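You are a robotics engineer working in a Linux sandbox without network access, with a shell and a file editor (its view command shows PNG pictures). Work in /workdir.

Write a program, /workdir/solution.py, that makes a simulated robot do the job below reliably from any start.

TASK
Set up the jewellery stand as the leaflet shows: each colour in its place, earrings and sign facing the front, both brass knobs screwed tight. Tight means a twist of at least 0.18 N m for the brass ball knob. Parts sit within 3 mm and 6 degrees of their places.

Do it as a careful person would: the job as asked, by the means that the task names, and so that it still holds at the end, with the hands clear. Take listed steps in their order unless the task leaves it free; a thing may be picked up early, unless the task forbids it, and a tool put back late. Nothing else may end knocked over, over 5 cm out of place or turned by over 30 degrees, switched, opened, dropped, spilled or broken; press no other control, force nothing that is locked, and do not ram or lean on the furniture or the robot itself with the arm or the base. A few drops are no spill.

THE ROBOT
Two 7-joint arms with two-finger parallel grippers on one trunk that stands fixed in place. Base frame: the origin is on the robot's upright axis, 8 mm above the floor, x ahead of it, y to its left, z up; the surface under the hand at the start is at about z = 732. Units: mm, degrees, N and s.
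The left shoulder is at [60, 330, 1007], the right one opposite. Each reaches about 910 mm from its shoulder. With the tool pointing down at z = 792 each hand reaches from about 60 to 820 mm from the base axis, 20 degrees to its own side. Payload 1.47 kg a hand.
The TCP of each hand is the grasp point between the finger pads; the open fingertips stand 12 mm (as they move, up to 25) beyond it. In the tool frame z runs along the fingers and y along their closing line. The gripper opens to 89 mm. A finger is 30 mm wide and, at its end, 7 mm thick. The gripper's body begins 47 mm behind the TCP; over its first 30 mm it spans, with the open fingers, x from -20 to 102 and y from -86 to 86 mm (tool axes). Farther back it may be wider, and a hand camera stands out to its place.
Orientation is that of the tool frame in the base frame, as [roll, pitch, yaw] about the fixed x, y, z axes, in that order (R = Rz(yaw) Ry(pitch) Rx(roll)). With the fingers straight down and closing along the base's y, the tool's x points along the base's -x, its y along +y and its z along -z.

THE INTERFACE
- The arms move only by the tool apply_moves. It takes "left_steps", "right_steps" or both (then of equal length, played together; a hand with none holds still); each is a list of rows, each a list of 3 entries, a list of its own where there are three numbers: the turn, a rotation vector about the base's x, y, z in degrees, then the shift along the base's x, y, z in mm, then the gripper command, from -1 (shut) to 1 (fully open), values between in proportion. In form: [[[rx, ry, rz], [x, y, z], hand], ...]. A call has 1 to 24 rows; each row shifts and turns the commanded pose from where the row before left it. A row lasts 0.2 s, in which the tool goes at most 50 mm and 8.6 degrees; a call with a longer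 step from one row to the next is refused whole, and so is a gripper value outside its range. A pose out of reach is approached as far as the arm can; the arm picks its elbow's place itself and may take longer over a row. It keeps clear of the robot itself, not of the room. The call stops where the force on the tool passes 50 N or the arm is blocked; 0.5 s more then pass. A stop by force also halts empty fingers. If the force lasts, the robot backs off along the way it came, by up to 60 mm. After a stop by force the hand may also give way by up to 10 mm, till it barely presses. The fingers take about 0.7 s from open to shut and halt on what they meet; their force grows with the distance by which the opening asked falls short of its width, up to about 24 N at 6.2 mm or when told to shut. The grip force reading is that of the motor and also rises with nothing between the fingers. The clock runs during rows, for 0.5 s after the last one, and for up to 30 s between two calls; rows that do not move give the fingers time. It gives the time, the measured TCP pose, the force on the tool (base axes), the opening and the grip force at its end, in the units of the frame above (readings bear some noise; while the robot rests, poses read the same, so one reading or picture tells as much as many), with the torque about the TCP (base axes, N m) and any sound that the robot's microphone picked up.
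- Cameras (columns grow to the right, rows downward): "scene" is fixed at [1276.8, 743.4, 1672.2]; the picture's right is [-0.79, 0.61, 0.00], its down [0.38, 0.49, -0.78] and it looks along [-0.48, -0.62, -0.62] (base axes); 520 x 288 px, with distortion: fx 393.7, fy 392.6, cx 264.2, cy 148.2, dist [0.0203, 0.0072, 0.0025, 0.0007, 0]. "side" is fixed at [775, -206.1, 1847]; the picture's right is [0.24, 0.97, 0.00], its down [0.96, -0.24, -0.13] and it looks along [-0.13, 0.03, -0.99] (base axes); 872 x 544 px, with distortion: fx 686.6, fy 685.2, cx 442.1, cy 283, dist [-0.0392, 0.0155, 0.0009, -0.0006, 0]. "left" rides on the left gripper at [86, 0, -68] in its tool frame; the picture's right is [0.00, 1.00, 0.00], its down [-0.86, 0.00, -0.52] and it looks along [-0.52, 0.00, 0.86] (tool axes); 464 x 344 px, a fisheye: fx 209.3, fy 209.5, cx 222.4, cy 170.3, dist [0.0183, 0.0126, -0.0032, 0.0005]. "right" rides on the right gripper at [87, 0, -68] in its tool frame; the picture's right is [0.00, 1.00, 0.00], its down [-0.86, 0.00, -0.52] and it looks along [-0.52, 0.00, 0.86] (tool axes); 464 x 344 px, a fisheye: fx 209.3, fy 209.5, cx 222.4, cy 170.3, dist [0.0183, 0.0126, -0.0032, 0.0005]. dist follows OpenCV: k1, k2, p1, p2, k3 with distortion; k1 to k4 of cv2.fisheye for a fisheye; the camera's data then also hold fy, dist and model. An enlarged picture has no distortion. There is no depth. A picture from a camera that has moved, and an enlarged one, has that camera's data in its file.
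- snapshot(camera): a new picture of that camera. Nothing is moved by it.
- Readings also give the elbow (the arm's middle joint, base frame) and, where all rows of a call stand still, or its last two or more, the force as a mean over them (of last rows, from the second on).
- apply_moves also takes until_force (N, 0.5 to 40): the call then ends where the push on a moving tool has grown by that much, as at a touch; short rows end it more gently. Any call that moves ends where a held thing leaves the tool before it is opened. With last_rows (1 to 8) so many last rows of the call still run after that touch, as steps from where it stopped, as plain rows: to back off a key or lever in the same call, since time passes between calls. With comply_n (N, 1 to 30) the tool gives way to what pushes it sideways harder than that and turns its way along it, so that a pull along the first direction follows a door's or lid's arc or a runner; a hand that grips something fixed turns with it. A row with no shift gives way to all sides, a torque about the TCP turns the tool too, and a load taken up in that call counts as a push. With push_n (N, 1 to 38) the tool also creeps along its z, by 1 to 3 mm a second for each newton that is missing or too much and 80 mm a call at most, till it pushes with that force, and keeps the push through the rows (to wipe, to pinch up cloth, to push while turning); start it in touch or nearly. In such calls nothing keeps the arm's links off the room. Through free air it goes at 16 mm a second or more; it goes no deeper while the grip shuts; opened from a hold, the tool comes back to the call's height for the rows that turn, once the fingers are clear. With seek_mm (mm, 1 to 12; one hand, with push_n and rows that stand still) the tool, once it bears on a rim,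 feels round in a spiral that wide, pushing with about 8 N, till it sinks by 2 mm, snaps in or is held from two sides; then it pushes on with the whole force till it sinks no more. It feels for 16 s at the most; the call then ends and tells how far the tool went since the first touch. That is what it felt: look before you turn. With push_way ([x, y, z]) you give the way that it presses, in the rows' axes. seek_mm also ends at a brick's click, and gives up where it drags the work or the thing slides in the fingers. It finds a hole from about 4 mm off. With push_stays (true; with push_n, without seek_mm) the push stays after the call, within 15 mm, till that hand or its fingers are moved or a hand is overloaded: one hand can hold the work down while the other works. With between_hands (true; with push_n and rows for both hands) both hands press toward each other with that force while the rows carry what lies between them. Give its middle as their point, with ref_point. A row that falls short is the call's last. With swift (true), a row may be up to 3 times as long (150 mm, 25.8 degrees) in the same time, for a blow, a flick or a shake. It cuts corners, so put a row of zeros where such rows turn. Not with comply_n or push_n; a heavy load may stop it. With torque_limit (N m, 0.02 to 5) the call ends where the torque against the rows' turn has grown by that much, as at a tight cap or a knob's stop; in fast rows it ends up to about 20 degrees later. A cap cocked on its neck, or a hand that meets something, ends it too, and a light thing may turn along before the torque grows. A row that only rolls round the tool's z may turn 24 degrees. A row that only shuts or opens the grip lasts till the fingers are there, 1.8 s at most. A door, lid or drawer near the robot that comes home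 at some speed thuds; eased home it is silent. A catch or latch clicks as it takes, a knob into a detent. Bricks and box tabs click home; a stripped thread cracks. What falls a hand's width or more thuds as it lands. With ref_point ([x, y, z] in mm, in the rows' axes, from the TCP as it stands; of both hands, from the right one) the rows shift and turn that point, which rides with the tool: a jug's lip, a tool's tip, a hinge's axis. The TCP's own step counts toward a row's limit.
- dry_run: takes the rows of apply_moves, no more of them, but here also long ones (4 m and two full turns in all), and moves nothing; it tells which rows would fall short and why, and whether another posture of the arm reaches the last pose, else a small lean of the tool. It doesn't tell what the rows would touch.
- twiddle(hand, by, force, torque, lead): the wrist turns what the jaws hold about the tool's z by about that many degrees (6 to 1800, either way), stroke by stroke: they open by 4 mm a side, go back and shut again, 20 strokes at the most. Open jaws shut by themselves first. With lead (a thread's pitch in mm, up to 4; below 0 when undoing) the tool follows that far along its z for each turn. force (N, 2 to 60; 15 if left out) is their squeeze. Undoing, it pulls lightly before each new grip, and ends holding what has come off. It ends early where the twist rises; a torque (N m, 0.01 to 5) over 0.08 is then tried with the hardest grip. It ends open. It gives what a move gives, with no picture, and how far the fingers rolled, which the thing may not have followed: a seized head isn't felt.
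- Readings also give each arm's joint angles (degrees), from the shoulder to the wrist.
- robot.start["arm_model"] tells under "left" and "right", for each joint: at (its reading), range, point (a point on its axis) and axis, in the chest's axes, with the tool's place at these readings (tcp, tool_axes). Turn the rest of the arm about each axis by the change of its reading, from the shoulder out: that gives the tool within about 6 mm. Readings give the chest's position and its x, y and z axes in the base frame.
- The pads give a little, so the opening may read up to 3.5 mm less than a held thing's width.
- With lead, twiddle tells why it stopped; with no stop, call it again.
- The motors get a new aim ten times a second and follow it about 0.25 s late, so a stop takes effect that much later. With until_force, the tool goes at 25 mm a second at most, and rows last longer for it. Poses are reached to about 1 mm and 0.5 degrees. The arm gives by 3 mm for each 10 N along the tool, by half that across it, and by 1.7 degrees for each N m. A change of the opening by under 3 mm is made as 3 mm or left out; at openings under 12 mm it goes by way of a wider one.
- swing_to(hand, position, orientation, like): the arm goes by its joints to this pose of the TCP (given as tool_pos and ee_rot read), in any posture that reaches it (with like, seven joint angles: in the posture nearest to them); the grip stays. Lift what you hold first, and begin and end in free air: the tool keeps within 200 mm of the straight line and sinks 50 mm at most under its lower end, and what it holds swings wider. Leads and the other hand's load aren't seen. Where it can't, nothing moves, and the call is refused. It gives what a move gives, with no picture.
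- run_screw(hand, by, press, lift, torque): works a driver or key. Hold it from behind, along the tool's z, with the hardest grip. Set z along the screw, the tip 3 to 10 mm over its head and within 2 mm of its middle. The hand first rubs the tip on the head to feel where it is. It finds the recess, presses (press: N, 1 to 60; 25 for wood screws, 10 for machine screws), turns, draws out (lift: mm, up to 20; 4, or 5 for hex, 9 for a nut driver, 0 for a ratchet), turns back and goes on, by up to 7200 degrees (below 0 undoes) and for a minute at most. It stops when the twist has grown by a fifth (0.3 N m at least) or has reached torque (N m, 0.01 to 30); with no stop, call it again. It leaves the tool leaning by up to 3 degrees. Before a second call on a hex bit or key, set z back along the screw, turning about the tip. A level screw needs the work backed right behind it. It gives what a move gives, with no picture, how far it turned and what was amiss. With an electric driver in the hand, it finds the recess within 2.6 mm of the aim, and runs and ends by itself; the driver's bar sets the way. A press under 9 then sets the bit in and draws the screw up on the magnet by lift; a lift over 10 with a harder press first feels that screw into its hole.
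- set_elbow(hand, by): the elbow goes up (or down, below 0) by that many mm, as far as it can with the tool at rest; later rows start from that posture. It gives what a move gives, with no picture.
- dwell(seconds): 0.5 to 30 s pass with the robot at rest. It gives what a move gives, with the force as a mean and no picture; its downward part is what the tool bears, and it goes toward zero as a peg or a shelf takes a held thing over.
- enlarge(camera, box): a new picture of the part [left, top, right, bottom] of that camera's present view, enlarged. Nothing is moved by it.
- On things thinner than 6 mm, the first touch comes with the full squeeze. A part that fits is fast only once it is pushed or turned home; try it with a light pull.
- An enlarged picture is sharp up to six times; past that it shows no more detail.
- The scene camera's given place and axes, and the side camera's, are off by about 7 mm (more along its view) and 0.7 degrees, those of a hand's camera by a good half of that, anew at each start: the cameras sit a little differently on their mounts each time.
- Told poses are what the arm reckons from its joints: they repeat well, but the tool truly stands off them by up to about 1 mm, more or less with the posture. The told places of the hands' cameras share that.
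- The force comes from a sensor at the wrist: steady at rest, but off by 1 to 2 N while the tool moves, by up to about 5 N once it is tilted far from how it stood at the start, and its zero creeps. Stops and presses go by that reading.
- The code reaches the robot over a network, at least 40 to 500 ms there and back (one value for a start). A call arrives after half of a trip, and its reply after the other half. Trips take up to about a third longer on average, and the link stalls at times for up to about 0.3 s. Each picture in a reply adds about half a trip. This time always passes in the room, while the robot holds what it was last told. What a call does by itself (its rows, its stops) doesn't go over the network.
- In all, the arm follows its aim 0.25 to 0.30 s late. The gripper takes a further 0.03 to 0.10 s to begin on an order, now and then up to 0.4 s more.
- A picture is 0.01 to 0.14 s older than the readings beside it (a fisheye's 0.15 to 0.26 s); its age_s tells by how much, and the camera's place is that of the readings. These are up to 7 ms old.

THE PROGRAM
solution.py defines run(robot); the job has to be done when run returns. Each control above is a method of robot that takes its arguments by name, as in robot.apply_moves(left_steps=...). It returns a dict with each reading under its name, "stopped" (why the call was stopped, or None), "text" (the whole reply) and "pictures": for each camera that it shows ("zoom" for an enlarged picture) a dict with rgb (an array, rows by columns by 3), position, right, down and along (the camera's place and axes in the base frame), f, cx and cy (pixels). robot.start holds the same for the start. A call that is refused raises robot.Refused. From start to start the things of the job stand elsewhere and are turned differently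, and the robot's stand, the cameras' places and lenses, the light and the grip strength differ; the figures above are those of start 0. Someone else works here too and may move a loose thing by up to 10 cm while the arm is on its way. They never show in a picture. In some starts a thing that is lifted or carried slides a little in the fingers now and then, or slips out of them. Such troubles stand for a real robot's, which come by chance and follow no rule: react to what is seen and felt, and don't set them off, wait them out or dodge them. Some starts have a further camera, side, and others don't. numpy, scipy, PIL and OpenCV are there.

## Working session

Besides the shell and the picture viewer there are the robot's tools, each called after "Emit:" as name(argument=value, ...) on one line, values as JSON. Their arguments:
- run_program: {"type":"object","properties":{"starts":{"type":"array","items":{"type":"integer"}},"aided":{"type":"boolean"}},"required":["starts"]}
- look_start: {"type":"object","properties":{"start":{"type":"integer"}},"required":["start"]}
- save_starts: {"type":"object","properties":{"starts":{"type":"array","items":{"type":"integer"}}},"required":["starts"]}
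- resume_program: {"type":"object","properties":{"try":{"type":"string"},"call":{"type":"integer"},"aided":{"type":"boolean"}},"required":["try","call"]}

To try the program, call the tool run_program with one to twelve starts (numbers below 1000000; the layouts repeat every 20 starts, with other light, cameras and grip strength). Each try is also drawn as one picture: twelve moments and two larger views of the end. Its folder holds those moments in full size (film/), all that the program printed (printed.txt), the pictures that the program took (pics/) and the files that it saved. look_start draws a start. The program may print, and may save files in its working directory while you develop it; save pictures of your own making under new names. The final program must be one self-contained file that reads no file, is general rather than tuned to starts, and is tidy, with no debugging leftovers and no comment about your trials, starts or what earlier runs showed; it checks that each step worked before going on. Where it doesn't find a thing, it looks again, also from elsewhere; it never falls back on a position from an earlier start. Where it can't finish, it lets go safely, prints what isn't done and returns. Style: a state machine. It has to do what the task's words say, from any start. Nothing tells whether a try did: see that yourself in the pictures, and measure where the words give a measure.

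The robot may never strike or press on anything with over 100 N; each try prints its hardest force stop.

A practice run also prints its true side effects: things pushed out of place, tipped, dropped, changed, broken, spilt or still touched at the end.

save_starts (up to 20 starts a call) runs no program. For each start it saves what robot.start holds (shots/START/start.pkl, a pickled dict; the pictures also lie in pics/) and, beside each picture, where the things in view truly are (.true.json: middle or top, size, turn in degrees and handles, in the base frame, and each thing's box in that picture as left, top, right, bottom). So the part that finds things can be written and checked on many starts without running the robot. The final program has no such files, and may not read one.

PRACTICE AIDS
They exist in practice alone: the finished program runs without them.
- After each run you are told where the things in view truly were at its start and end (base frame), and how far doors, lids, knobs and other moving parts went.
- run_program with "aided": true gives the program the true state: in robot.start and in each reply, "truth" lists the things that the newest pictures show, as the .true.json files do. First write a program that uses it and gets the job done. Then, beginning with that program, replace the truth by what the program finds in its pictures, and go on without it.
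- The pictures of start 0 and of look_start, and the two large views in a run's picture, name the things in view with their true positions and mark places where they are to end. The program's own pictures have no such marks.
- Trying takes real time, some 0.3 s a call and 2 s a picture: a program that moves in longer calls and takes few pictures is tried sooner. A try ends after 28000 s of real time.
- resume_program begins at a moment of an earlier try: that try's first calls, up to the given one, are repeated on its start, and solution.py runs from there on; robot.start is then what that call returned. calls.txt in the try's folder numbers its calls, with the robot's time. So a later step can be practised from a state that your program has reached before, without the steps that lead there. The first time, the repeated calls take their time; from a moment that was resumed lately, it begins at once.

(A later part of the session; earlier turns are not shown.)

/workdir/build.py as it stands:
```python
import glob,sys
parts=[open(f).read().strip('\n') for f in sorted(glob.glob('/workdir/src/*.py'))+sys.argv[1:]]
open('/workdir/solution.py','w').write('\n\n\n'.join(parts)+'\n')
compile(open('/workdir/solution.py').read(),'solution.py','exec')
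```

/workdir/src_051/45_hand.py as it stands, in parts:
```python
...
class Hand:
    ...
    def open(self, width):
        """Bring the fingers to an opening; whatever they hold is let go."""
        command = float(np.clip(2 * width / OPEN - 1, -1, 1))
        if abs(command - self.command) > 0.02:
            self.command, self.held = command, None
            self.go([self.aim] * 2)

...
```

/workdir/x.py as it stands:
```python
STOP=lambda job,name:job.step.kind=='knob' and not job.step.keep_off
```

Emit:
resume_program(try="051_start303", call=211)

```text
start 303: the program ran to its end; ended at 482 s after 0 calls; force stops 0; side effects: none; picture: runs/054_start303/film.png
truly, at the start (base frame, mm): cream display plinth middle [702.0, 24.0, 745.0], turned 104.0 degrees; square brass post middle [772.0, -417.0, 791.0], turned 104.0 degrees; square brass post middle [758.0, -359.0, 791.0], turned 104.0 degrees; walnut bridge middle [870.0, -274.0, 763.0], turned 104.0 degrees; grey ring cone middle [660.0, -327.0, 743.0], turned -65.0 degrees; wide gold ring middle [633.0, 319.0, 753.0], turned 102.0 degrees; pink earring card middle [543.0, 438.0, 770.0], turned 102.0 degrees; green brooch pad middle [695.0, 381.0, 760.0], turned 102.0 degrees; grey ring cone middle [725.0, -444.0, 759.0], turned 143.0 degrees; wide red ring middle [636.0, 379.0, 753.0], turned 154.0 degrees; blue earring card middle [580.0, 266.0, 770.0], turned 102.0 degrees; purple brooch pad middle [709.0, 449.0, 760.0], turned -137.0 degrees; grey ring cone middle [717.0, -193.0, 766.0], turned 104.0 degrees; wide teal ring middle [644.0, 268.0, 753.0], turned 102.0 degrees; yellow earring card middle [561.0, 352.0, 770.0], turned 102.0 degrees; orange brooch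 pad middle [713.0, 298.0, 760.0], turned 102.0 degrees
truly, at the end (base frame, mm): cream display plinth middle [702.0, 24.0, 745.0], turned 104.0 degrees; square brass post middle [610.0, 127.0, 797.0], turned 104.0 degrees; square brass post middle [667.0, -110.0, 797.0], turned 104.0 degrees; walnut bridge middle [822.0, -287.0, 755.0], turned 104.0 degrees; grey ring cone middle [660.0, -327.0, 743.0], turned -65.0 degrees; wide gold ring middle [633.0, 319.0, 753.0], turned 102.0 degrees; pink earring card middle [543.0, 438.0, 770.0], turned 102.0 degrees; green brooch pad middle [695.0, 381.0, 760.0], turned 102.0 degrees; grey ring cone middle [725.0, -444.0, 759.0], turned 143.0 degrees; wide red ring middle [636.0, 379.0, 753.0], turned 154.0 degrees; blue earring card middle [580.0, 266.0, 770.0], turned 102.0 degrees; purple brooch pad middle [709.0, 449.0, 760.0], turned -137.0 degrees; grey ring cone middle [632.0, -529.0, 759.0], turned 74.0 degrees; wide teal ring middle [644.0, 268.0, 753.0], turned 102.0 degrees; yellow earring card middle [561.0, 352.0, 770.0], turned 102.0 degrees; orange brooch pad middle [713.0, 298.0, 760.0], turned 102.0 degrees
None [755.8, -298.0, 792.0] [-0.6, -0.1, 0.2]
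```

```bash
cd /workdir && python3 - <<'E'
L=[l.split() for l in open(f'runs/051_start303/calls.txt')];t=[0]+[float(l[1]) for l in L]
s=''
for i,l in enumerate(L):
    if i<45: continue
    if i%20==0: s+='\n%d| '%(i+1)
    n=l[3];dt=t[i+1]-t[i]
    s+= ('%.1f '%dt if n=='apply_moves' else {'enlarge':'e ','snapshot':'S ','swing_to':'W ','set_elbow':'ELB ','dwell':'d '}[n])
print(s)
E
cat runs/051_start303/pics/918_zoom.json | head -c 600; ls -a runs/054_start303 runs/054_start303/*
```

```text
e 3.2 e 34.8 1.1 W 4.7 e 3.7 e 2.0 3.1 e 3.1 1.4 
61| 1.6 2.0 6.9 1.9 e S 2.1 3.4 2.5 2.2 e 5.0 1.6 e 3.7 e 1.6 3.2 e 3.0 
81| 1.2 1.6 2.0 4.3 e S 2.1 3.4 1.6 2.2 e 3.3 1.4 e 3.1 e 6.0 e 3.7 e 
101| 3.8 4.2 1.0 W 5.1 e 3.0 1.5 1.6 1.8 3.1 e S 2.5 1.2 2.3 2.4 1.4 e 3.6 
121| e 5.9 1.3 W 4.9 e 3.6 e 3.9 4.5 1.2 W 5.2 e 3.0 1.2 1.7 1.8 3.8 e 
141| S 2.6 1.2 2.2 4.4 1.0 W 4.3 1.6 e 5.6 e 5.9 e 5.7 e 3.6 5.6 1.1 W 
161| 5.3 e 3.0 1.3 1.6 1.8 4.3 e S 2.5 1.2 2.2 2.8 1.4 e 4.5 e 4.5 e 4.6 
181| 1.2 W 5.4 e 3.6 2.9 e 2.9 2.2 5.4 2.8 2.2 5.1 1.2 W 4.9 1.2 e 3.2 e 
201| 4.3 e 3.5 e 6.2 2.8 ELB e 3.1 5.4 3.6 2.2 3.2 1.4 e 3.6 e 13.3 e 3.1 
221| e 3.9 2.9 ELB e 3.0 5.0 2.2 2.8 1.2 e 3.6 e 5.2 e 3.2 e 3.5 4.5 e 
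241| 2.9 1.4 1.7 1.8 4.8 e S 2.1 4.0 1.7 2.2 e 4.9 1.5 e 4.7 e 3.4 2.3 e 
261| 2.5 1.4 e 3.6 e 2.3 e 3.2 e 4.8 e 5.6 e 3.9 3.4 e 3.0 1.2 1.7 1.8 
281| 6.0 1.2 e S 2.1 3.2 1.6 2.3 e 3.1 5.8 1.1 1.0 W 5.2 2.9 1.4 1.5 1.2 1.5 
301| 1.4 1.0 1.0 1.0 1.8 1.9 1.0 1.0 1.0 1.0 1.0 1.8 1.1 1.0 2.0 1.4 1.2 3.5 1.2 3.6 
321| 1.2 3.6 1.2 3.9 1.2 5.0 1.2 3.8 1.5 1.9 1.2 2.0 1.2 1.0 1.0 1.8 1.8 1.8 1.0 1.9 
341| 1.7 1.1 1.0 1.8 1.0 1.8 2.0 1.4 1.3 3.5 1.3 3.6 1.4 3.4 1.6 3.6 1.2 4.3 2.0 3.6 
361| 1.2 3.4 1.2 3.7 1.4 1.0 1.0 1.2 1.0 2.3 e 5.5 1.2 W 4.2 1.4 e 4.5 e 3.5 
381| 4.2 e 3.0 1.2 1.6 1.8 4.1 e S 2.2 3.0 1.6 2.3 e 2.5 5.9 2.0 2.9 1.2 4.4 
401| 2.0 3.9 1.2 3.7 1.3 3.8 1.2 4.4 2.0 3.8 1.2 3.7 1.2 3.8 1.2 4.0 1.2 4.1 1.2 3.7 
421| 1.2 3.9 1.5 4.4 2.0 3.9 1.2 3.6 1.3 3.9 1.2 1.0 1.1 1.8 1.0 1.0 1.0 2.0 1.5 2.3 
441| e 6.3 3.4 1.0 W 4.1 1.4 e 5.6 e 3.1 3.3 e 3.0 1.6 1.7 1.8 6.1 1.8 e 
461| S 2.1 3.0 1.7 2.2 e 6.1 1.0 W 4.3 1.4 e 5.6 e 4.1 5.1 e 3.0 1.4 1.6 
481| 1.8 6.1 0.8 e S 2.1 3.0 1.7 2.2 e 4.3 1.4 e 5.7 e 5.5 5.1 ELB e 3.0 
501| 1.4 1.6 1.8 6.0 4.4 e S 2.5 1.2 2.2 5.8 1.2 W 4.5 1.4 e 4.4 e 4.7 3.2 
521| e 3.0 1.2 1.6 1.9 4.9 e S 2.1 3.0 1.6 2.3 e 5.7 1.3 W 4.2 1.5 e 5.6 
541| e 2.7 4.4 e 3.0 1.4 1.6 1.8 4.7 e S 2.1 5.0 1.7 2.2 e 4.5 1.4 e 5.6 
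561| e 2.7 4.3 e 3.0 1.4 1.6 1.8 4.7 e S 2.1 5.0 1.9 2.2 e 3.7 1.4 e 4.4 
581| e 3.0 4.3 e 3.0 1.2 1.7 1.8 3.7 e S 2.1 5.0 1.7 2.2 e 4.2 1.4 e 5.6 
601| e 3.6 6.0 1.8 e 3.0 1.2 1.6 2.0 5.9 0.9 e S 2.2 3.4 1.6 2.3 e 4.4 1.6 
621| e 5.6 e 3.3 5.9 1.2 e 3.0 1.4 1.7 2.0 3.9 e S 2.2 3.5 1.6 2.2 e 4.6 
641| 1.6 e 5.6 e 3.1 5.9 1.6 e 3.0 1.2 1.6 2.0 4.1 e S 2.2 3.5 1.6 2.2 e 
661| 4.4 1.6 e 5.6 e 5.7 5.8 1.7 e 3.0 1.8 1.6 1.8 5.1 e S 2.6 1.2 2.2 2.5 
681| 1.4 e 4.4 e 4.2 3.6 1.0 W 6.7 3.4 ELB e 3.0 1.2 1.6 1.9 6.7 2.0 e S 
701| 2.1 1.7 2.4 1.6 2.3 e 6.1 1.3 W 4.2 e 4.4 e 4.2 3.5 e 3.0 1.4 1.6 1.8 
721| 5.1 e S 2.1 2.9 1.6 2.2 e 3.9 1.5 e 3.9 e 4.3 3.0 e 3.0 1.2 1.7 1.8 
741| 3.6 e S 2.2 2.8 1.6 2.2 e 4.5 1.4 e 4.4 e 2.4 4.2 e 2.9 1.5 1.6 2.0 
761| 4.3 e S 2.2 3.4 1.6 2.2 e 4.2 1.2 e 3.6 e 8.5 e 6.1 1.2 W 5.9 e 
781| 4.8 5.8 1.2 W 5.8 0.8 e S 3.1 2.8 1.4 2.2 e 6.6 0.8 1.1 W 5.8 1.4 e 
801| 4.1 e 3.1 5.9 e S 3.2 2.6 1.4 2.2 e 6.3 1.1 W 5.2 1.5 e 5.7 e 3.4 
821| 3.2 e S 3.2 3.6 1.4 2.2 1.6 4.9 e S 3.1 2.8 1.5 2.2 e 6.2 1.0 W 5.2 
841| 1.6 e 3.0 e 6.0 1.2 W 5.4 e 3.0 e 8.8 e 4.1 e 5.1 e 4.1 e 5.1 
861| e 4.5 e 4.6 e 4.7 e 5.9 1.3 W 
{"position": [768.3, -10.7, 983.7], "right": [-0.4264, -0.9045, 0.0038], "down": [-0.8679, 0.4102, 0.2801], "along": [-0.2549, 0.1162, -0.96], "f": 721.2, "cx": 258.7, "cy": 176.9, "age_s": 0.22}runs/054_start303/calls.txt
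runs/054_start303/film.png
runs/054_start303/printed.txt
runs/054_start303/solution.py

runs/054_start303:
.
..
calls.txt
film
film.png
printed.txt
solution.py

runs/054_start303/film:
.
..
00_0s.png
01_18s.png
02_55s.png
03_77s.png
04_132s.png
05_156s.png
06_196s.png
07_234s.png
08_277s.png
09_329s.png
10_412s.png
11_482s.png
```

```bash
cd /workdir && sed -n '294,302p;324,333p' runs/051_start303/calls.txt | tr '\n' ';'; cat > solution.py <<'E'
def run(robot):
    print(robot.start["text"][:900])
E
```

```text
294 659.1 s swing_to;295 664.3 s apply_moves;296 667.2 s apply_moves;297 668.6 s apply_moves;298 670.1 s apply_moves;299 671.3 s apply_moves;300 672.8 s apply_moves;301 674.2 s apply_moves;302 675.2 s apply_moves;324 712.6 s apply_moves;325 713.8 s apply_moves;326 718.8 s apply_moves;327 720.0 s apply_moves;328 723.8 s apply_moves;329 725.3 s apply_moves;330 727.2 s apply_moves;331 728.4 s apply_moves;332 730.4 s apply_moves;333 731.6 s apply_moves;
```

Emit:
resume_program(try="051_start303", call=298)

```text
start 303: the program ran to its end; ended at 670 s after 0 calls; force stops 0; side effects: jw knob0 is still touched; picture: runs/055_start303/film.png
truly, at the start (base frame, mm): cream display plinth middle [702.0, 24.0, 745.0], turned 104.0 degrees; square brass post middle [772.0, -417.0, 791.0], turned 104.0 degrees; square brass post middle [758.0, -359.0, 791.0], turned 104.0 degrees; walnut bridge middle [870.0, -274.0, 763.0], turned 104.0 degrees; grey ring cone middle [660.0, -327.0, 743.0], turned -65.0 degrees; wide gold ring middle [633.0, 319.0, 753.0], turned 102.0 degrees; pink earring card middle [543.0, 438.0, 770.0], turned 102.0 degrees; green brooch pad middle [695.0, 381.0, 760.0], turned 102.0 degrees; grey ring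 cone middle [725.0, -444.0, 759.0], turned 143.0 degrees; wide red ring middle [636.0, 379.0, 753.0], turned 154.0 degrees; blue earring card middle [580.0, 266.0, 770.0], turned 102.0 degrees; purple brooch pad middle [709.0, 449.0, 760.0], turned -137.0 degrees; grey ring cone middle [717.0, -193.0, 766.0], turned 104.0 degrees; wide teal ring middle [644.0, 268.0, 753.0], turned 102.0 degrees; yellow earring card middle [561.0, 352.0, 770.0], turned 102.0 degrees; orange brooch pad middle [713.0, 298.0, 760.0], turned 102.0 degrees
truly, at the end (base frame, mm): cream display plinth middle [702.0, 24.0, 745.0], turned 104.0 degrees; square brass post middle [610.0, 127.0, 797.0], turned 106.0 degrees; square brass post middle [667.0, -110.0, 797.0], turned 104.0 degrees; walnut bridge middle [639.0, 8.0, 835.0], turned 103.0 degrees; grey ring cone middle [660.0, -327.0, 743.0], turned -65.0 degrees; wide gold ring middle [633.0, 319.0, 753.0], turned 102.0 degrees; pink earring card middle [543.0, 438.0, 770.0], turned 102.0 degrees; green brooch pad middle [695.0, 381.0, 760.0], turned 102.0 degrees; grey ring cone middle [725.0, -444.0, 759.0], turned 143.0 degrees; wide red ring middle [636.0, 379.0, 753.0], turned 154.0 degrees; blue earring card middle [580.0, 266.0, 770.0], turned 102.0 degrees; purple brooch pad middle [709.0, 449.0, 760.0], turned -137.0 degrees; grey ring cone middle [632.0, -529.0, 759.0], turned 74.0 degrees; wide teal ring middle [644.0, 268.0, 753.0], turned 102.0 degrees; yellow earring card middle [561.0, 352.0, 770.0], turned 102.0 degrees; orange brooch pad middle [713.0, 298.0, 760.0], turned 102.0 degrees
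time: 670.1
left_tool_pos: [610.7, 128.3, 869.8]
left_ee_rot: [179.8, 0.2, 88.5]
left_force: [-0.7, -0.3, 0.3]
left_wrist_torque: [-0.04, 0.03, -0.01]
left_grip_width: 25.6
left_grasp_force: 28.0
left_joint angles: [0.1, 29.7, 24.1, 96.0, -13.8, 57.1, 117.4]
left_elbow: [247.1, 308.1, 1238.1]
right_tool_pos: [399.9, -599.7, 1130.1]
right_ee_rot: [179.7, -5.0, -30.1]
right_force: [-0.2, 0.0, -0.1]
right_wrist_torque: [0.01, -0.04, 0.01]
right_grip_width: 40.9
right_grasp_force: 0.0
right_joint angles: [-38.1, -11.7, -0.5, 103.8, 0.4, 82.9, -8.5]
right_elbow: [52.9, -324.9, 1305.0]
left joints allow a turn about the tool's z of: [320.0, -70.0]
chest position: [-0.0, 0.2, 1007.0]
chest axes: [[1.0, 0.0, 0.0], [0.0, 1.0, 0.0], [0.0, 0.0, 1.0]]
stopped in row 5 (left hand): the torque grew by the amount asked; the commanded pose is now the measured one
```

```bash
cd /workdir; cat runs/0[3-5]*/log.txt | grep "^   call" | sed 's/call [0-9]* //; s/row [0-9]*/row/; s/(left hand)\|(right hand)//; s/[0-9.]\+/N/g' | cut -c1-150 | sort | uniq -c | sort -rn | head -20; grep -A1 -i "call.*\(passed\|exceed\|limit of\|50 N\)" runs/0[3-5]*/log.txt | cut -c1-220 | tail -30
```

```text
    168    apply_moves stopped in row : the torque grew by the amount asked; the commanded pose is now the measured one []
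     22    apply_moves stopped in row : the force on the tool changed by as much as was asked; the commanded pose now lies on the row's line, as far along as 
     20    apply_moves stopped in row : the held thing left the tool; the commanded pose is now the measured one []
     11    apply_moves stopped in row : the arm was blocked (forearm on something outside); the commanded pose is now the measured one []
      6    apply_moves stopped in row : the held thing left the tool; the commanded pose is now the measured one ['heard: thud']
      4    apply_moves stopped in row : the arm was blocked; the commanded pose is now the measured one []
      2    set_elbow stopped : the arm was blocked (hand on something outside); the commanded pose is now the measured one []
      2    apply_moves None ['heard: thud']
```

Emit:
resume_program(try="051_start303", call=702)

```text
start 303: the program ran to its end; ended at 1529 s after 0 calls; force stops 1, the hardest at 50 N; side effects: jw base is still touched; jw pad0 is still touched; picture: runs/056_start303/film.png
truly, at the start (base frame, mm): cream display plinth middle [702.0, 24.0, 745.0], turned 104.0 degrees; square brass post middle [772.0, -417.0, 791.0], turned 104.0 degrees; square brass post middle [758.0, -359.0, 791.0], turned 104.0 degrees; walnut bridge middle [870.0, -274.0, 763.0], turned 104.0 degrees; grey ring cone middle [660.0, -327.0, 743.0], turned -65.0 degrees; wide gold ring middle [633.0, 319.0, 753.0], turned 102.0 degrees; pink earring card middle [543.0, 438.0, 770.0], turned 102.0 degrees; green brooch pad middle [695.0, 381.0, 760.0], turned 102.0 degrees; grey ring cone middle [725.0, -444.0, 759.0], turned 143.0 degrees; wide red ring middle [636.0, 379.0, 753.0], turned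 154.0 degrees; blue earring card middle [580.0, 266.0, 770.0], turned 102.0 degrees; purple brooch pad middle [709.0, 449.0, 760.0], turned -137.0 degrees; grey ring cone middle [717.0, -193.0, 766.0], turned 104.0 degrees; wide teal ring middle [644.0, 268.0, 753.0], turned 102.0 degrees; yellow earring card middle [561.0, 352.0, 770.0], turned 102.0 degrees; orange brooch pad middle [713.0, 298.0, 760.0], turned 102.0 degrees
truly, at the end (base frame, mm): cream display plinth middle [702.0, 24.0, 745.0], turned 104.0 degrees; square brass post middle [610.0, 127.0, 797.0], turned 102.0 degrees; square brass post middle [667.0, -110.0, 797.0], turned 101.0 degrees; walnut bridge middle [638.0, 10.0, 835.0], turned 104.0 degrees; grey ring cone middle [653.0, -51.0, 858.0], turned 158.0 degrees; wide gold ring middle [653.0, -51.0, 856.0], turned 71.0 degrees; pink earring card middle [716.0, -50.0, 776.0], turned 104.0 degrees; green brooch pad middle [786.0, -69.0, 763.0], turned -167.0 degrees; grey ring cone middle [638.0, 9.0, 858.0], turned 159.0 degrees; wide red ring middle [639.0, 9.0, 856.0], turned 115.0 degrees; blue earring card middle [703.0, 24.0, 776.0], turned 104.0 degrees; purple brooch pad middle [709.0, 449.0, 760.0], turned -137.0 degrees; grey ring cone middle [623.0, 70.0, 858.0], turned 134.0 degrees; wide teal ring middle [624.0, 70.0, 856.0], turned 76.0 degrees; yellow earring card middle [687.0, 98.0, 775.0], turned 104.0 degrees; orange brooch pad middle [713.0, 298.0, 760.0], turned 102.0 degrees
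time: 1528.8
left_tool_pos: [400.2, 600.3, 1130.5]
left_ee_rot: [-179.9, -4.9, 29.9]
left_force: [-0.2, -0.4, 0.2]
left_mean force: [-0.49, -0.67, 0.21]
left_wrist_torque: [0.09, -0.02, -0.01]
left_grip_width: 88.7
left_grasp_force: 0.1
left_joint angles: [-38.1, -11.5, -0.6, 103.6, 0.5, 83.1, -8.9]
left_elbow: [53.8, 326.0, 1305.0]
right_tool_pos: [775.8, -72.2, 785.3]
right_ee_rot: [-179.9, -25.2, 13.2]
right_force: [0.2, 0.0, -0.8]
right_mean force: [-2.74, -1.39, 2.09]
right_wrist_torque: [0.07, -0.07, 0.02]
right_grip_width: 40.1
right_grasp_force: 27.8
right_joint angles: [13.1, 56.2, 10.1, 72.3, -21.3, 28.0, 20.4]
right_elbow: [323.0, -260.0, 1126.9]
right joints allow a turn about the tool's z of: [190.0, -210.0]
chest position: [-0.0, 0.1, 1007.0]
chest axes: [[1.0, 0.0, 0.0], [0.0, 1.0, 0.0], [0.0, 0.0, 1.0]]
stops so far: 1, the hardest at 50 N
stopped in row 6 (right hand): t
```

```bash
cd /workdir && : > x.py && python3 build.py dbg.py x.py
```

```text
(no output)
```

Emit:
run_program(starts=[306,308,311,312,313,314], aided=true)

```text
start 306: the program ran to its end; ended at 2661 s after 1142 calls; force stops 0; side effects: none; picture: runs/057_start306/film.png
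truly, at the start (base frame, mm): cream display plinth middle [744.0, 31.0, 742.0], turned 99.0 degrees; square brass post middle [735.0, -466.0, 789.0], turned 98.0 degrees; square brass post middle [726.0, -407.0, 789.0], turned 98.0 degrees; walnut bridge middle [846.0, -334.0, 760.0], turned 98.0 degrees; grey ring cone middle [637.0, -392.0, 740.0], turned -61.0 degrees; wide gold ring middle [670.0, 305.0, 751.0], turned 99.0 degrees; pink earring card middle [586.0, 429.0, 767.0], turned 99.0 degrees; green brooch pad middle [735.0, 364.0, 758.0], turned 99.0 degrees; grey ring cone middle [699.0, -155.0, 741.0], turned 62.0 degrees; wide red ring middle [662.0, 356.0, 751.0], turned 99.0 degrees; blue earring card middle [615.0, 255.0, 767.0], turned 99.0 degrees; purple brooch pad middle [758.0, 436.0, 758.0], turned 16.0 degrees; grey ring cone middle [610.0, -274.0, 740.0], turned -83.0 degrees; wide teal ring middle [674.0, 207.0, 741.0], turned 37.0 degrees; yellow earring card middle [600.0, 342.0, 767.0], turned 99.0 degrees; orange brooch pad middle [749.0, 280.0, 758.0], turned 99.0 degrees
truly, at the end (base frame, mm): cream display plinth middle [744.0, 31.0, 742.0], turned 99.0 degrees; square brass post middle [659.0, 141.0, 795.0], turned 97.0 degrees; square brass post middle [698.0, -100.0, 795.0], turned 97.0 degrees; walnut bridge middle [679.0, 20.0, 832.0], turned 100.0 degrees; grey ring cone middle [690.0, -40.0, 856.0], turned 142.0 degrees; wide gold ring middle [689.0, -40.0, 853.0], turned 54.0 degrees; pink earring card middle [752.0, -44.0, 774.0], turned 99.0 degrees; green brooch pad middle [821.0, -68.0, 760.0], turned 99.0 degrees; grey ring cone middle [668.0, 81.0, 856.0], turned -24.0 degrees; wide red ring middle [679.0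, 21.0, 853.0], turned 76.0 degrees; blue earring card middle [743.0, 31.0, 773.0], turned 99.0 degrees; purple brooch pad middle [809.0, 1.0, 760.0], turned -81.0 degrees; grey ring cone middle [679.0, 20.0, 856.0], turned -161.0 degrees; wide teal ring middle [669.0, 82.0, 853.0], turned -97.0 degrees; yellow earring card middle [732.0, 105.0, 773.0], turned 99.0 degrees; orange brooch pad middle [798.0, 70.0, 760.0], turned 99.0 degrees
bridge 1: the walnut bridge is taking many moves
knob 2: tightened with 0.30 N m
knob 1: tightened with 0.27 N m
card 1: no hand has room to straighten the pink card
card 1: no hand has room to straighten the pink card
card 1: no hand has room to straighten the pink card
card 1: no hand has room to straighten the pink card
card 1: no hand has room to straighten the pink card
card 1: no hand has room to straighten the pink card
card 1: no hand has room to straighten the pink card
card 1: no hand has room to straighten the pink card
card 1: no hand has room to straighten the pink card
card 1: no hand has room to straighten the pink card
The stand is set up.
tilts ca6 ca1
real 2873 s, cpu 511 s, 494 MB

start 308: the program ran to its end; ended at 1861 s after 778 calls; force stops 0; side effects: none; picture: runs/057_start308/film.png
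truly, at the start (base frame, mm): cream display plinth middle [723.0, 135.0, 757.0], turned 98.0 degrees; square brass post middle [704.0, -332.0, 804.0], turned 98.0 degrees; square brass post middle [696.0, -272.0, 804.0], turned 98.0 degrees; walnut bridge middle [816.0, -200.0, 775.0], turned 98.0 degrees; grey ring cone middle [760.0, -379.0, 772.0], turned 5.0 degrees; wide gold ring middle [661.0, 385.0, 766.0], turned -139.0 degrees; pink earring card middle [578.0, 537.0, 782.0], turned 98.0 degrees; green brooch pad middle [725.0, 468.0, 773.0], turned 98.0 degrees; grey ring cone middle [654.0, -317.0, 772.0], turned -78.0 degrees; wide red ring middle [669.0, 430.0, 766.0], turned 122.0 degrees; blue earring card middle [601.0, 363.0, 782.0], turned 98.0 degrees; purple brooch pad middle [713.0, 553.0, 773.0], turned 98.0 degrees; grey ring cone middle [633.0, -58.0, 772.0], turned -111.0 degrees; wide teal ring middle [680.0, 317.0, 757.0], turned 40.0 degrees; yellow earring card middle [589.0, 450.0, 782.0], turned 98.0 degrees; orange brooch pad middle [736.0, 384.0, 773.0], turned 98.0 degrees
truly, at the end (base frame, mm): cream display plinth middle [723.0, 135.0, 757.0], turned 98.0 degrees; square brass post middle [641.0, 247.0, 810.0], turned 95.0 degrees; square brass post middle [674.0, 6.0, 810.0], turned 95.0 degrees; walnut bridge middle [658.0, 128.0, 847.0], turned 98.0 degrees; grey ring cone middle [667.0, 67.0, 871.0], turned 113.0 degrees; wide gold ring middle [666.0, 66.0, 869.0], turned 156.0 degrees; pink earring card middle [733.0, 61.0, 788.0], turned 98.0 degrees; green brooch pad middle [797.0, 34.0, 775.0], turned 8.0 degrees; grey ring cone middle [650.0, 190.0, 871.0], turned -50.0 degrees; wide red ring middle [658.0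, 127.0, 869.0], turned 91.0 degrees; blue earring card middle [723.0, 135.0, 788.0], turned 98.0 degrees; purple brooch pad middle [787.0, 104.0, 775.0], turned 98.0 degrees; grey ring cone middle [659.0, 127.0, 871.0], turned -51.0 degrees; wide teal ring middle [650.0, 189.0, 869.0], turned 83.0 degrees; yellow earring card middle [713.0, 209.0, 788.0], turned 98.0 degrees; orange brooch pad middle [779.0, 173.0, 775.0], turned 98.0 degrees
knob 2: tightened with 0.28 N m
knob 1: tightened with 0.30 N m
The stand is set up.
tilts ca1 ca1
real 2082 s, cpu 276 s, 488 MB

start 311: the program ran to its end; ended at 2668 s after 1171 calls; force stops 0; side effects: none; picture: runs/057_start311/film.png
truly, at the start (base frame, mm): cream display plinth middle [641.0, -117.0, 751.0], turned -106.0 degrees; square brass post middle [488.0, -549.0, 797.0], turned 67.0 degrees; square brass post middle [512.0, -494.0, 797.0], turned 67.0 degrees; walnut bridge middle [652.0, -495.0, 769.0], turned 67.0 degrees; grey ring cone middle [431.0, -443.0, 749.0], turned 55.0 degrees; wide gold ring middle [740.0, 142.0, 759.0], turned 75.0 degrees; pink earring card middle [714.0, 290.0, 776.0], turned 75.0 degrees; green brooch pad middle [819.0, 186.0, 766.0], turned 48.0 degrees; grey ring cone middle [414.0, -500.0, 749.0], turned 9.0 degrees; wide red ring middle [754.0, 193.0, 759.0], turned 75.0 degrees; blue earring card middle [669.0, 120.0, 776.0], turned 75.0 degrees; purple brooch pad middle [846.0, 252.0, 766.0], turned 75.0 degrees; grey ring cone middle [515.0, -282.0, 749.0], turned -133.0 degrees; wide teal ring middle [727.0, 92.0, 759.0], turned 75.0 degrees; yellow earring card middle [692.0, 205.0, 776.0], turned 75.0 degrees; orange brooch pad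 middle [802.0, 88.0, 766.0], turned 75.0 degrees
truly, at the end (base frame, mm): cream display plinth middle [641.0, -117.0, 751.0], turned -106.0 degrees; square brass post middle [739.0, -18.0, 803.0], turned 162.0 degrees; square brass post middle [670.0, -252.0, 803.0], turned 71.0 degrees; walnut bridge middle [704.0, -136.0, 841.0], turned 74.0 degrees; grey ring cone middle [688.0, -195.0, 864.0], turned 129.0 degrees; wide gold ring middle [722.0, -76.0, 862.0], turned 95.0 degrees; pink earring card middle [663.0, -45.0, 782.0], turned -106.0 degrees; green brooch pad middle [615.0, 6.0, 768.0], turned -16.0 degrees; grey ring cone middle [705.0, -136.0, 864.0], turned 157.0 degrees; wide red ring middle [705.0, -136.0, 862.0], turned 22.0 degrees; blue earring card middle [642.0, -116.0, 782.0], turned -106.0 degrees; purple brooch pad middle [595.0, -62.0, 768.0], turned -17.0 degrees; grey ring cone middle [722.0, -76.0, 864.0], turned -53.0 degrees; wide teal ring middle [688.0, -196.0, 862.0], turned 21.0 degrees; yellow earring card middle [620.0, -188.0, 782.0], turned -106.0 degrees; orange brooch pad middle [576.0, -129.0, 768.0], turned 74.0 degrees
knob 1: tightened with 0.34 N m
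knob 2: tightened with 0.27 N m
sign 1: the black sign is taking many moves
The stand is set up.
tilts 
real 3120 s, cpu 384 s, 450 MB

start 312: the program ran to its end; ended at 2171 s after 921 calls; force stops 0; side effects: none; picture: runs/057_start312/film.png
truly, at the start (base frame, mm): cream display plinth middle [731.0, 106.0, 743.0], turned 90.0 degrees; square brass post middle [695.0, -336.0, 789.0], turned 95.0 degrees; square brass post middle [690.0, -276.0, 789.0], turned 95.0 degrees; walnut bridge middle [814.0, -211.0, 761.0], turned 95.0 degrees; grey ring cone middle [705.0, -435.0, 741.0], turned 128.0 degrees; wide gold ring middle [705.0, 396.0, 751.0], turned -173.0 degrees; pink earring card middle [624.0, 532.0, 768.0], turned 93.0 degrees; green brooch pad middle [788.0, 470.0, 758.0], turned -127.0 degrees; grey ring cone middle [602.0, -267.0, 757.0], turned 56.0 degrees; wide red ring middle [692.0, 451.0, 751.0], turned 93.0 degrees; blue earring card middle [634.0, 356.0, 768.0], turned 93.0 degrees; purple brooch pad middle [761.0, 537.0, 758.0], turned 93.0 degrees; grey ring cone middle [622.0, -89.0, 757.0], turned -136.0 degrees; wide teal ring middle [719.0, 301.0, 735.0], turned 154.0 degrees; yellow earring card middle [629.0, 444.0, 768.0], turned 93.0 degrees; orange brooch pad middle [771.0, 367.0, 758.0], turned 93.0 degrees
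truly, at the end (base frame, mm): cream display plinth middle [731.0, 106.0, 743.0], turned 90.0 degrees; square brass post middle [664.0, 228.0, 795.0], turned -92.0 degrees; square brass post middle [666.0, -17.0, 795.0], turned 88.0 degrees; walnut bridge middle [666.0, 106.0, 833.0], turned 91.0 degrees; grey ring cone middle [667.0, 45.0, 856.0], turned 43.0 degrees; wide gold ring middle [666.0, 44.0, 854.0], turned 153.0 degrees; pink earring card middle [732.0, 31.0, 774.0], turned 90.0 degrees; green brooch pad middle [792.0, -3.0, 760.0], turned -180.0 degrees; grey ring cone middle [665.0, 169.0, 856.0], turned 170.0 degrees; wide red ring middle [666.0, 106.0, 854.0], turned 69.0 degrees; blue earring card middle [731.0, 106.0, 774.0], turned 90.0 degrees; purple brooch pad middle [791.0, 67.0, 760.0], turned 90.0 degrees; grey ring cone middle [666.0, 107.0, 856.0], turned -150.0 degrees; wide teal ring middle [666.0, 168.0, 854.0], turned -139.0 degrees; yellow earring card middle [730.0, 181.0, 774.0], turned 90.0 degrees; orange brooch pad middle [791.0, 137.0, 760.0], turned 90.0 degrees
post 2: the gold post does not go into its place
post 2: the gold post does not go into its place
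clearing away the gold knob: the gold knob is no longer where it was
knob 2: tightened with 0.30 N m
knob 1: tightened with 0.34 N m
The stand is set up.
tilts ca1 ca2
real 2392 s, cpu 314 s, 367 MB

start 313: the program ran to its end; ended at 1756 s after 781 calls; force stops 0; side effects: none; picture: runs/057_start313/film.png
truly, at the start (base frame, mm): cream display plinth middle [696.0, 158.0, 748.0], turned 98.0 degrees; square brass post middle [681.0, -309.0, 795.0], turned 98.0 degrees; square brass post middle [672.0, -249.0, 795.0], turned 98.0 degrees; walnut bridge middle [792.0, -177.0, 766.0], turned 98.0 degrees; grey ring cone middle [718.0, -358.0, 763.0], turned -139.0 degrees; wide gold ring middle [614.0, 440.0, 757.0], turned -16.0 degrees; pink earring card middle [547.0, 559.0, 773.0], turned 98.0 degrees; green brooch pad middle [695.0, 491.0, 764.0], turned 98.0 degrees; grey ring cone middle [624.0, -287.0, 763.0], turned -149.0 degrees; wide red ring middle [621.0, 485.0, 757.0], turned 98.0 degrees; blue earring card middle [572.0, 385.0, 773.0], turned 98.0 degrees; purple brooch pad middle [717.0, 551.0, 764.0], turned -90.0 degrees; grey ring cone middle [648.0, -30.0, 763.0], turned 158.0 degrees; wide teal ring middle [639.0, 357.0, 757.0], turned -17.0 degrees; yellow earring card middle [559.0, 472.0, 773.0], turned 98.0 degrees; orange brooch pad middle [707.0, 407.0, 764.0], turned 98.0 degrees
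truly, at the end (base frame, mm): cream display plinth middle [696.0, 158.0, 748.0], turned 98.0 degrees; square brass post middle [613.0, 270.0, 801.0], turned 96.0 degrees; square brass post middle [648.0, 28.0, 801.0], turned 96.0 degrees; walnut bridge middle [631.0, 149.0, 838.0], turned 98.0 degrees; grey ring cone middle [640.0, 88.0, 862.0], turned -19.0 degrees; wide gold ring middle [639.0, 88.0, 860.0], turned -95.0 degrees; pink earring card middle [707.0, 83.0, 779.0], turned 98.0 degrees; green brooch pad middle [771.0, 58.0, 766.0], turned 8.0 degrees; grey ring cone middle [631.0, 149.0, 862.0], turned -136.0 degrees; wide red ring middle [631.0, 149.0, 860.0], turned 36.0 degrees; blue earring card middle [696.0, 158.0, 779.0], turned 98.0 degrees; purple brooch pad middle [761.0, 127.0, 766.0], turned -82.0 degrees; grey ring cone middle [622.0, 210.0, 862.0], turned 127.0 degrees; wide teal ring middle [622.0, 210.0, 860.0], turned -48.0 degrees; yellow earring card middle [685.0, 233.0, 779.0], turned 98.0 degrees; orange brooch pad middle [751.0, 197.0, 766.0], turned 98.0 degrees
knob 2: tightened with 0.35 N m
knob 1: tightened with 0.31 N m
ring 2: the red ring has slipped out of the fingers
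The stand is set up.
tilts ca1 ca1 ca1
real 1971 s, cpu 264 s, 364 MB

start 314: the program ran to its end; ended at 2116 s after 902 calls; force stops 0; side effects: none; picture: runs/057_start314/film.png
truly, at the start (base frame, mm): cream display plinth middle [698.0, 193.0, 759.0], turned 103.0 degrees; square brass post middle [787.0, -254.0, 805.0], turned 106.0 degrees; square brass post middle [771.0, -196.0, 805.0], turned 106.0 degrees; walnut bridge middle [880.0, -108.0, 777.0], turned 106.0 degrees; grey ring cone middle [649.0, -48.0, 757.0], turned 101.0 degrees; wide gold ring middle [678.0, 473.0, 767.0], turned 100.0 degrees; pink earring card middle [593.0, 596.0, 784.0], turned 100.0 degrees; green brooch pad middle [743.0, 532.0, 774.0], turned 100.0 degrees; grey ring cone middle [697.0, -281.0, 773.0], turned 17.0 degrees; wide red ring middle [669.0, 524.0, 767.0], turned 100.0 degrees; blue earring card middle [622.0, 423.0, 784.0], turned 100.0 degrees; purple brooch pad middle [721.0, 581.0, 774.0], turned -171.0 degrees; grey ring cone middle [641.0, -135.0, 773.0], turned -38.0 degrees; wide teal ring middle [686.0, 421.0, 767.0], turned 100.0 degrees; yellow earring card middle [608.0, 510.0, 784.0], turned 100.0 degrees; orange brooch pad middle [757.0, 449.0, 774.0], turned 100.0 degrees
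truly, at the end (base frame, mm): cream display plinth middle [698.0, 193.0, 759.0], turned 103.0 degrees; square brass post middle [607.0, 297.0, 811.0], turned 101.0 degrees; square brass post middle [661.0, 59.0, 811.0], turned 101.0 degrees; walnut bridge middle [635.0, 179.0, 849.0], turned 103.0 degrees; grey ring cone middle [650.0, 118.0, 872.0], turned 30.0 degrees; wide gold ring middle [649.0, 118.0, 870.0], turned 73.0 degrees; pink earring card middle [716.0, 119.0, 790.0], turned 103.0 degrees; green brooch pad middle [782.0, 99.0, 776.0], turned 13.0 degrees; grey ring cone middle [635.0, 179.0, 872.0], turned 21.0 degrees; wide red ring middle [636.0, 179.0, 870.0], turned 56.0 degrees; blue earring card middle [699.0, 192.0, 790.0], turned 103.0 degrees; purple brooch pad middle [766.0, 167.0, 776.0], turned -167.0 degrees; grey ring cone middle [621.0, 239.0, 872.0], turned 37.0 degrees; wide teal ring middle [621.0, 240.0, 870.0], turned 88.0 degrees; yellow earring card middle [682.0, 266.0, 790.0], turned 103.0 degrees; orange brooch pad middle [751.0, 235.0, 776.0], turned 103.0 degrees
bridge 1: the walnut bridge is taking many moves
knob 2: tightened with 0.30 N m
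knob 1: tightened with 0.33 N m
ring 2: the red ring has slipped out of the fingers
The stand is set up.
tilts ca1 ca1
real 2365 s, cpu 311 s, 366 MB
```

```bash
cd /workdir; grep -n "card0" runs/057_start306/log.txt | cut -c1-190 | head -24; echo; sed -n '/post1/,/verify_post1/p' runs/057_start312/log.txt | cut -c1-170 | head -60; echo; grep "sign" runs/057_start311/log.txt | cut -c1-150 | head -40
```

```text
173:654 locate_card0 pink card [586.7 428.1 766.4] tilt 1 [ 0.6 -0.1  0. ] 3s
174:654 plan_card0 left cost 6.8 GRASP goal lean 31/31 tilt 0 18 18 1s
175:662 grasp_card0 2.4 20.4 [2.3 0.3 0.5] 0s
178:667 seat_card0 RELEASE [ 1.1 -0.2 -0.2 -0.1  0.2  0. ] [1.1 1.2 6.2] 0s
180:670 verify_card0 True [-3.1  0.2 -0. ] [ 1.2 -5.5 -0.2] lean -6.0 [('pink', 6), ('blue', 1), ('yell', 1)] 1s
269:915 locate_card0 pink card [752.7 -44.4 772.7] tilt 6 [ 1.2 -1.2  0.3] 2s
270:915 nudge_card0 SETBACK no hand has room to straighten the pink card
271:915 recover_card0 0s
272:919 locate_card0 pink card [752.8 -44.2 772.7] tilt 6 [0.1 0.2 0. ] 2s
273:919 nudge_card0 SETBACK no hand has room to straighten the pink card
274:919 recover_card0 0s
275:923 locate_card0 pink card [752.7 -44.4 772.7] tilt 6 [-0.1 -0.2  0. ] 2s
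276:923 nudge_card0 SETBACK no hand has room to straighten the pink card
277:923 recover_card0 0s
278:927 locate_card0 pink card [752.8 -44.3 772.7] tilt 6 [0.  0.1 0. ] 2s
279:927 nudge_card0 SETBACK no hand has room to straighten the pink card
280:927 recover_card0 0s
281:978 survey_card0 729.4513128952144 [743.7  30.3 741.5] [ 3.9 -2.9 -1.3 -0.  -0.1 -0.2  0.  -0.8  0.4] [-0.1 -3.5 -3.1 -0.2 -0.3 -0.1 -0.   0.9 -0.4] 18s
282:985 locate_card0 pink card [752.8 -44.1 772.6] tilt 6 [-0.3  0.2 -0. ] 3s
283:985 nudge_card0 SETBACK no hand has room to straighten the pink card
284:985 recover_card0 0s
285:992 locate_card0 pink card [752.8 -44.3 772.6] tilt 6 [-0.1 -0.2  0. ] 3s
286:992 nudge_card0 SETBACK no hand has room to straighten the pink card
287:992 recover_card0 0s

85 locate_post1 gold post [ 694.6 -336.3  787.8] tilt 0 [-0.7  0.6  0. ] 2s
85 plan_post1 right cost 8.0 GRASP goal lean 47/47 tilt 0 30 30 0s
92 grasp_post1 14.0 28.2 [-0.8 -0.2  0.9] 0s
   regrip True [-1.7  0.4  1.   0.2 -6.4 -0.4] sup 0.72
96 align_post1 0s
   regrip False [ 1.9 -0.6 -0.7 -0.3 -0.5  0.5] sup 0.83
   press [ 1.1  0.6 -4.8] [-0.3  0.6  4.3]
   press [0.2 0.3 0. ] [0.  0.9 5.7]
105 seat_post1 CARRY [-0.2  0.2 37.1 -0.1  0.5 -0. ] [ 0.   0.6 -0.8] 0s
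   regrip False [-0.4  0.1 -0.5  0.1 -0.   0. ] sup 0.76
   press [ 1.3 -0.2 -4.2] [0.7 0.9 4.1]
   press [0.3 0.3 0.1] [-0.1  1.   5.9]
114 seat_post1 CARRY [-0.8  0.6 36.7 -0.   0.9  0.1] [ 0.5  0.5 -0.8] 0s
   regrip False [-0.  -0.  -0.1  0.1  0.   0.1] sup 0.73
   press [ 1.   0.2 -4.4] [-0.2 -0.3  6. ]
   press [-0.1  0.1  0. ] [-0.9 -0.2  6.6]
123 seat_post1 SETBACK the gold post does not go into its place
123 recover_post1 0s
   regrip False [ 0.4 -0.   0.4  0.1  0.  -0.1] sup 0.88
   press [ 0.2 -0.5 -6.8] [ 0.8 -0.3  5.5]
   press [-0.1  0.1  0. ] [-0.4 -1.1  5.8]
133 seat_post1 CARRY [ 0.2 -0.1 36.9 -0.   0.6  0.2] [ 0.  -0.1  0.4] 0s
   regrip False [ 0.  -0.  -0.1  0.   0.  -0. ] sup 0.93
   press [ 0.9  0.2 -6.5] [-0.1 -0.7  5.5]
   press [ 0.6 -0.1  0.1] [-0.5 -0.9  5.2]
142 seat_post1 CARRY [-0.7 -0.4 36.8 -0.2  0.5 -0.3] [ 0.  -0.3  0.6] 0s
   regrip False [-0.1 -0.  -0.1  0.   0.  -0. ] sup 0.91
   press [ 0.3  0.6 -6.8] [-1.4 -0.9  6. ]
   press [-0.1  0.1  0. ] [-0.4 -1.2  5.7]
151 seat_post1 CARRY [ 0.1 -0.3 37.2 -0.1  0.   0.2] [-0.1 -0.1  0.6] 0s
   regrip False [ 0.1  0.1  0.  -0.   0.   0.1] sup 0.92
   press [ 0.3  0.  -6. ] [-0.4 -0.2  4.7]
   press [-0.2  0.5  0. ] [-0.3 -0.9  4. ]
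160 seat_post1 SETBACK the gold post does not go into its place
163 recover_post1 0s
175 locate_post1 gold post [ 693.6 -385.5  750. ] tilt 108 [ 6.5  1.2 21.1] 10s
175 plan_post1 right cost 13.2 GRASP [665.9 -17.  740. ] lean 55/53 tilt 0 30 30 0s
186 grasp_post1 14.0 27.8 [ 0.6  0.8 -0.9] 0s
   regrip True [-3.2 -0.   2.9 -0.   3.2 -0.1] sup 0.88
190 align_post1 0s
   regrip False [-0.2  0.  -0.3 -0.  -0.  -0. ] sup 0.88
   press [  0.3  -0.4 -14.9] [0.7 0.3 4.6]
195 seat_post1 RELEASE [-0.1 -0.5  1.8  0.6 -0.1  0. ] [0.7 0.3 4.6] 0s
202 locate_post1 gold post [ 695.  -336.6  787.8] tilt 0 [ 0.2 -0.2  0. ] 2s
202 plan_post1 right cost 8.4 GRASP goal lean 43/43 tilt 0 30 30 0s
210 grasp_post1 14.4 27.8 [ 0.7  0.3 -1.2] 0s
   regrip True [-2.6 -0.3  2.5  0.3  0.4 -0.4] sup 0.83
214 align_post1 0s
   regrip False [-0.1  0.3 -0.1 -0.4 -0.  -0.3] sup 0.87
   press [  0.1   0.3 -16. ] [-0.2  0.8  4.4]
219 seat_post1 RELEASE [0.2 0.6 0.  1.3 0.  0.2] [-0.2  0.8  4.4] 0s
   fit find_in gold post 0.72 [ 0.2  2.5 -0.2 -0.3 -0.2  0.7]
222 verify_post1 True [ 0.   2.8 -0.2] [-0.4  0.  90.7] lean -0.1 [('pink', 1), ('blue', 1), ('yell', 1)] 0s

831 locate_sign0 black sign [771.5 271.7 770. ] tilt 1 [0.2 0.2 0. ] 2s
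831 plan_sign0 left cost 15.1 GRASP goal lean 20/19 tilt 0 19 19 0s
839 grasp_sign0 2.7 25.1 [-0.5 -1.5 -1.7] 0s
843 align_sign0 0s
852 seat_sign0 CARRY [-4.7  0.3 36.2  1.6 -1.3 -0.2] [ 1.  -0.9 -1.2] 0s
861 seat_sign0 CARRY [-1.3  2.5 37.5 -1.2  1.1 -0.6] [ 1.1 -1.4 -1.3] 0s
864 align_sign0 0s
872 seat_sign0 RELEASE [-5.1  2.2 30.8 -1.9 -4.4  2. ] [ 0.1 -0.4  6.7] 0s
   fit find_in black sign 0.25 [-1.5 -3.2  0.1 -1.6 -5.3  0.1]
875 verify_sign0 False [0. 0. 0.] [ 0. -0. -0.] lean -0.0 [('pink', 6), ('blue', 6), ('yell', 6)] 1s
884 locate_sign0 black sign [ 540.1 -183.7  764.5] tilt 90 [10.6 11.3 14.6] 6s
884 plan_sign0 left cost 15.1 GRASP [785.7 238.3 756.5] lean 0/0 tilt 90 74 74 10s
897 grasp_sign0 58.1 27.7 [ 0.4 -1.1 -1.6] 0s
902 set_down_sign0 0s
912 locate_sign0 black sign [774.6 260.4 756.5] tilt 90 [-0.8 -0.8  0. ] 7s
912 plan_sign0 left cost 29.6 GRASP [772.6 272.6 744. ] lean 61/29 tilt 0 74 74 1s
921 grasp_sign0 58.1 27.8 [ 2.8 -2.8  0.2] 0s
927 seat_sign0 RELEASE [ 1.  -0.1 -0.5 -0.1 -1.  -0.2] [-1.9 -1.6  6.2] 0s
935 locate_sign0 black sign [771.4 272.5 770. ] tilt 0 [-1.6  0.4  0. ] 2s
935 plan_sign0 left cost 15.0 GRASP goal lean 19/19 tilt 0 19 19 0s
942 grasp_sign0 2.7 24.7 [-0.7 -1.5 -2. ] 0s
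946 align_sign0 0s
956 seat_sign0 CARRY [-1.3  1.6 43.2 -0.8 -0.3  0. ] [ 1.9 -1.1 -1.3] 0s
959 align_sign0 0s
967 seat_sign0 RELEASE [-1.3  0.8 24.2 -1.7 -1.4 -0.3] [ 2.1 -1.6  5.6] 0s
   fit find_in black sign 0.70 [ 2.5 -0.4  0.4  0.1 -2.2 -0.2]
970 verify_sign0 False [ 0.  0. -0.] [0. 0. 0.] lean 0.0 [('pink', 6), ('blue', 6), ('yell', 6)] 1s
982 locate_sign0 black sign [ 532.4 -184.8  764.5] tilt 90 [ 3.   9.6 14.7] 14s
982 plan_sign0 SETBACK the black sign is taking many moves
982 recover_sign0 0s
986 locate_sign0 black sign [ 532.4 -184.6  764.5] tilt 90 [ 0.   0.2 -0. ] 6s
986 plan_sign0 left cost 14.9 GRASP [545.8 259.9 740.5] lean 0/0 tilt 90 74 74 12s
999 grasp_sign0 58.1 27.3 [ 0.3 -1.4 -1.7] 0s
1003 set_down_sign0 0s
1010 locate_sign0 black sign [553.1 284.9 740.5] tilt 90 [0.1 0.  0. ] 7s
1010 plan_sign0 left cost 28.4 GRASP [772.9 272.1 744. ] lean 61/29 tilt 0 74 74 1s
1020 grasp_sign0 58.1 27.7 [ 4.9 -1.9 -0.4] 0s
1025 align_sign0 0s
1030 seat_sign0 RELEASE [ 0.6 -0.5 -0.5 -0.2 -1.2 -0. ] [-1.7 -2.3  5.9] 0s
1038 locate_sign0 black sign [768.5 272.7 770. ] tilt 3 [-2.   0.2  0. ] 2s
```

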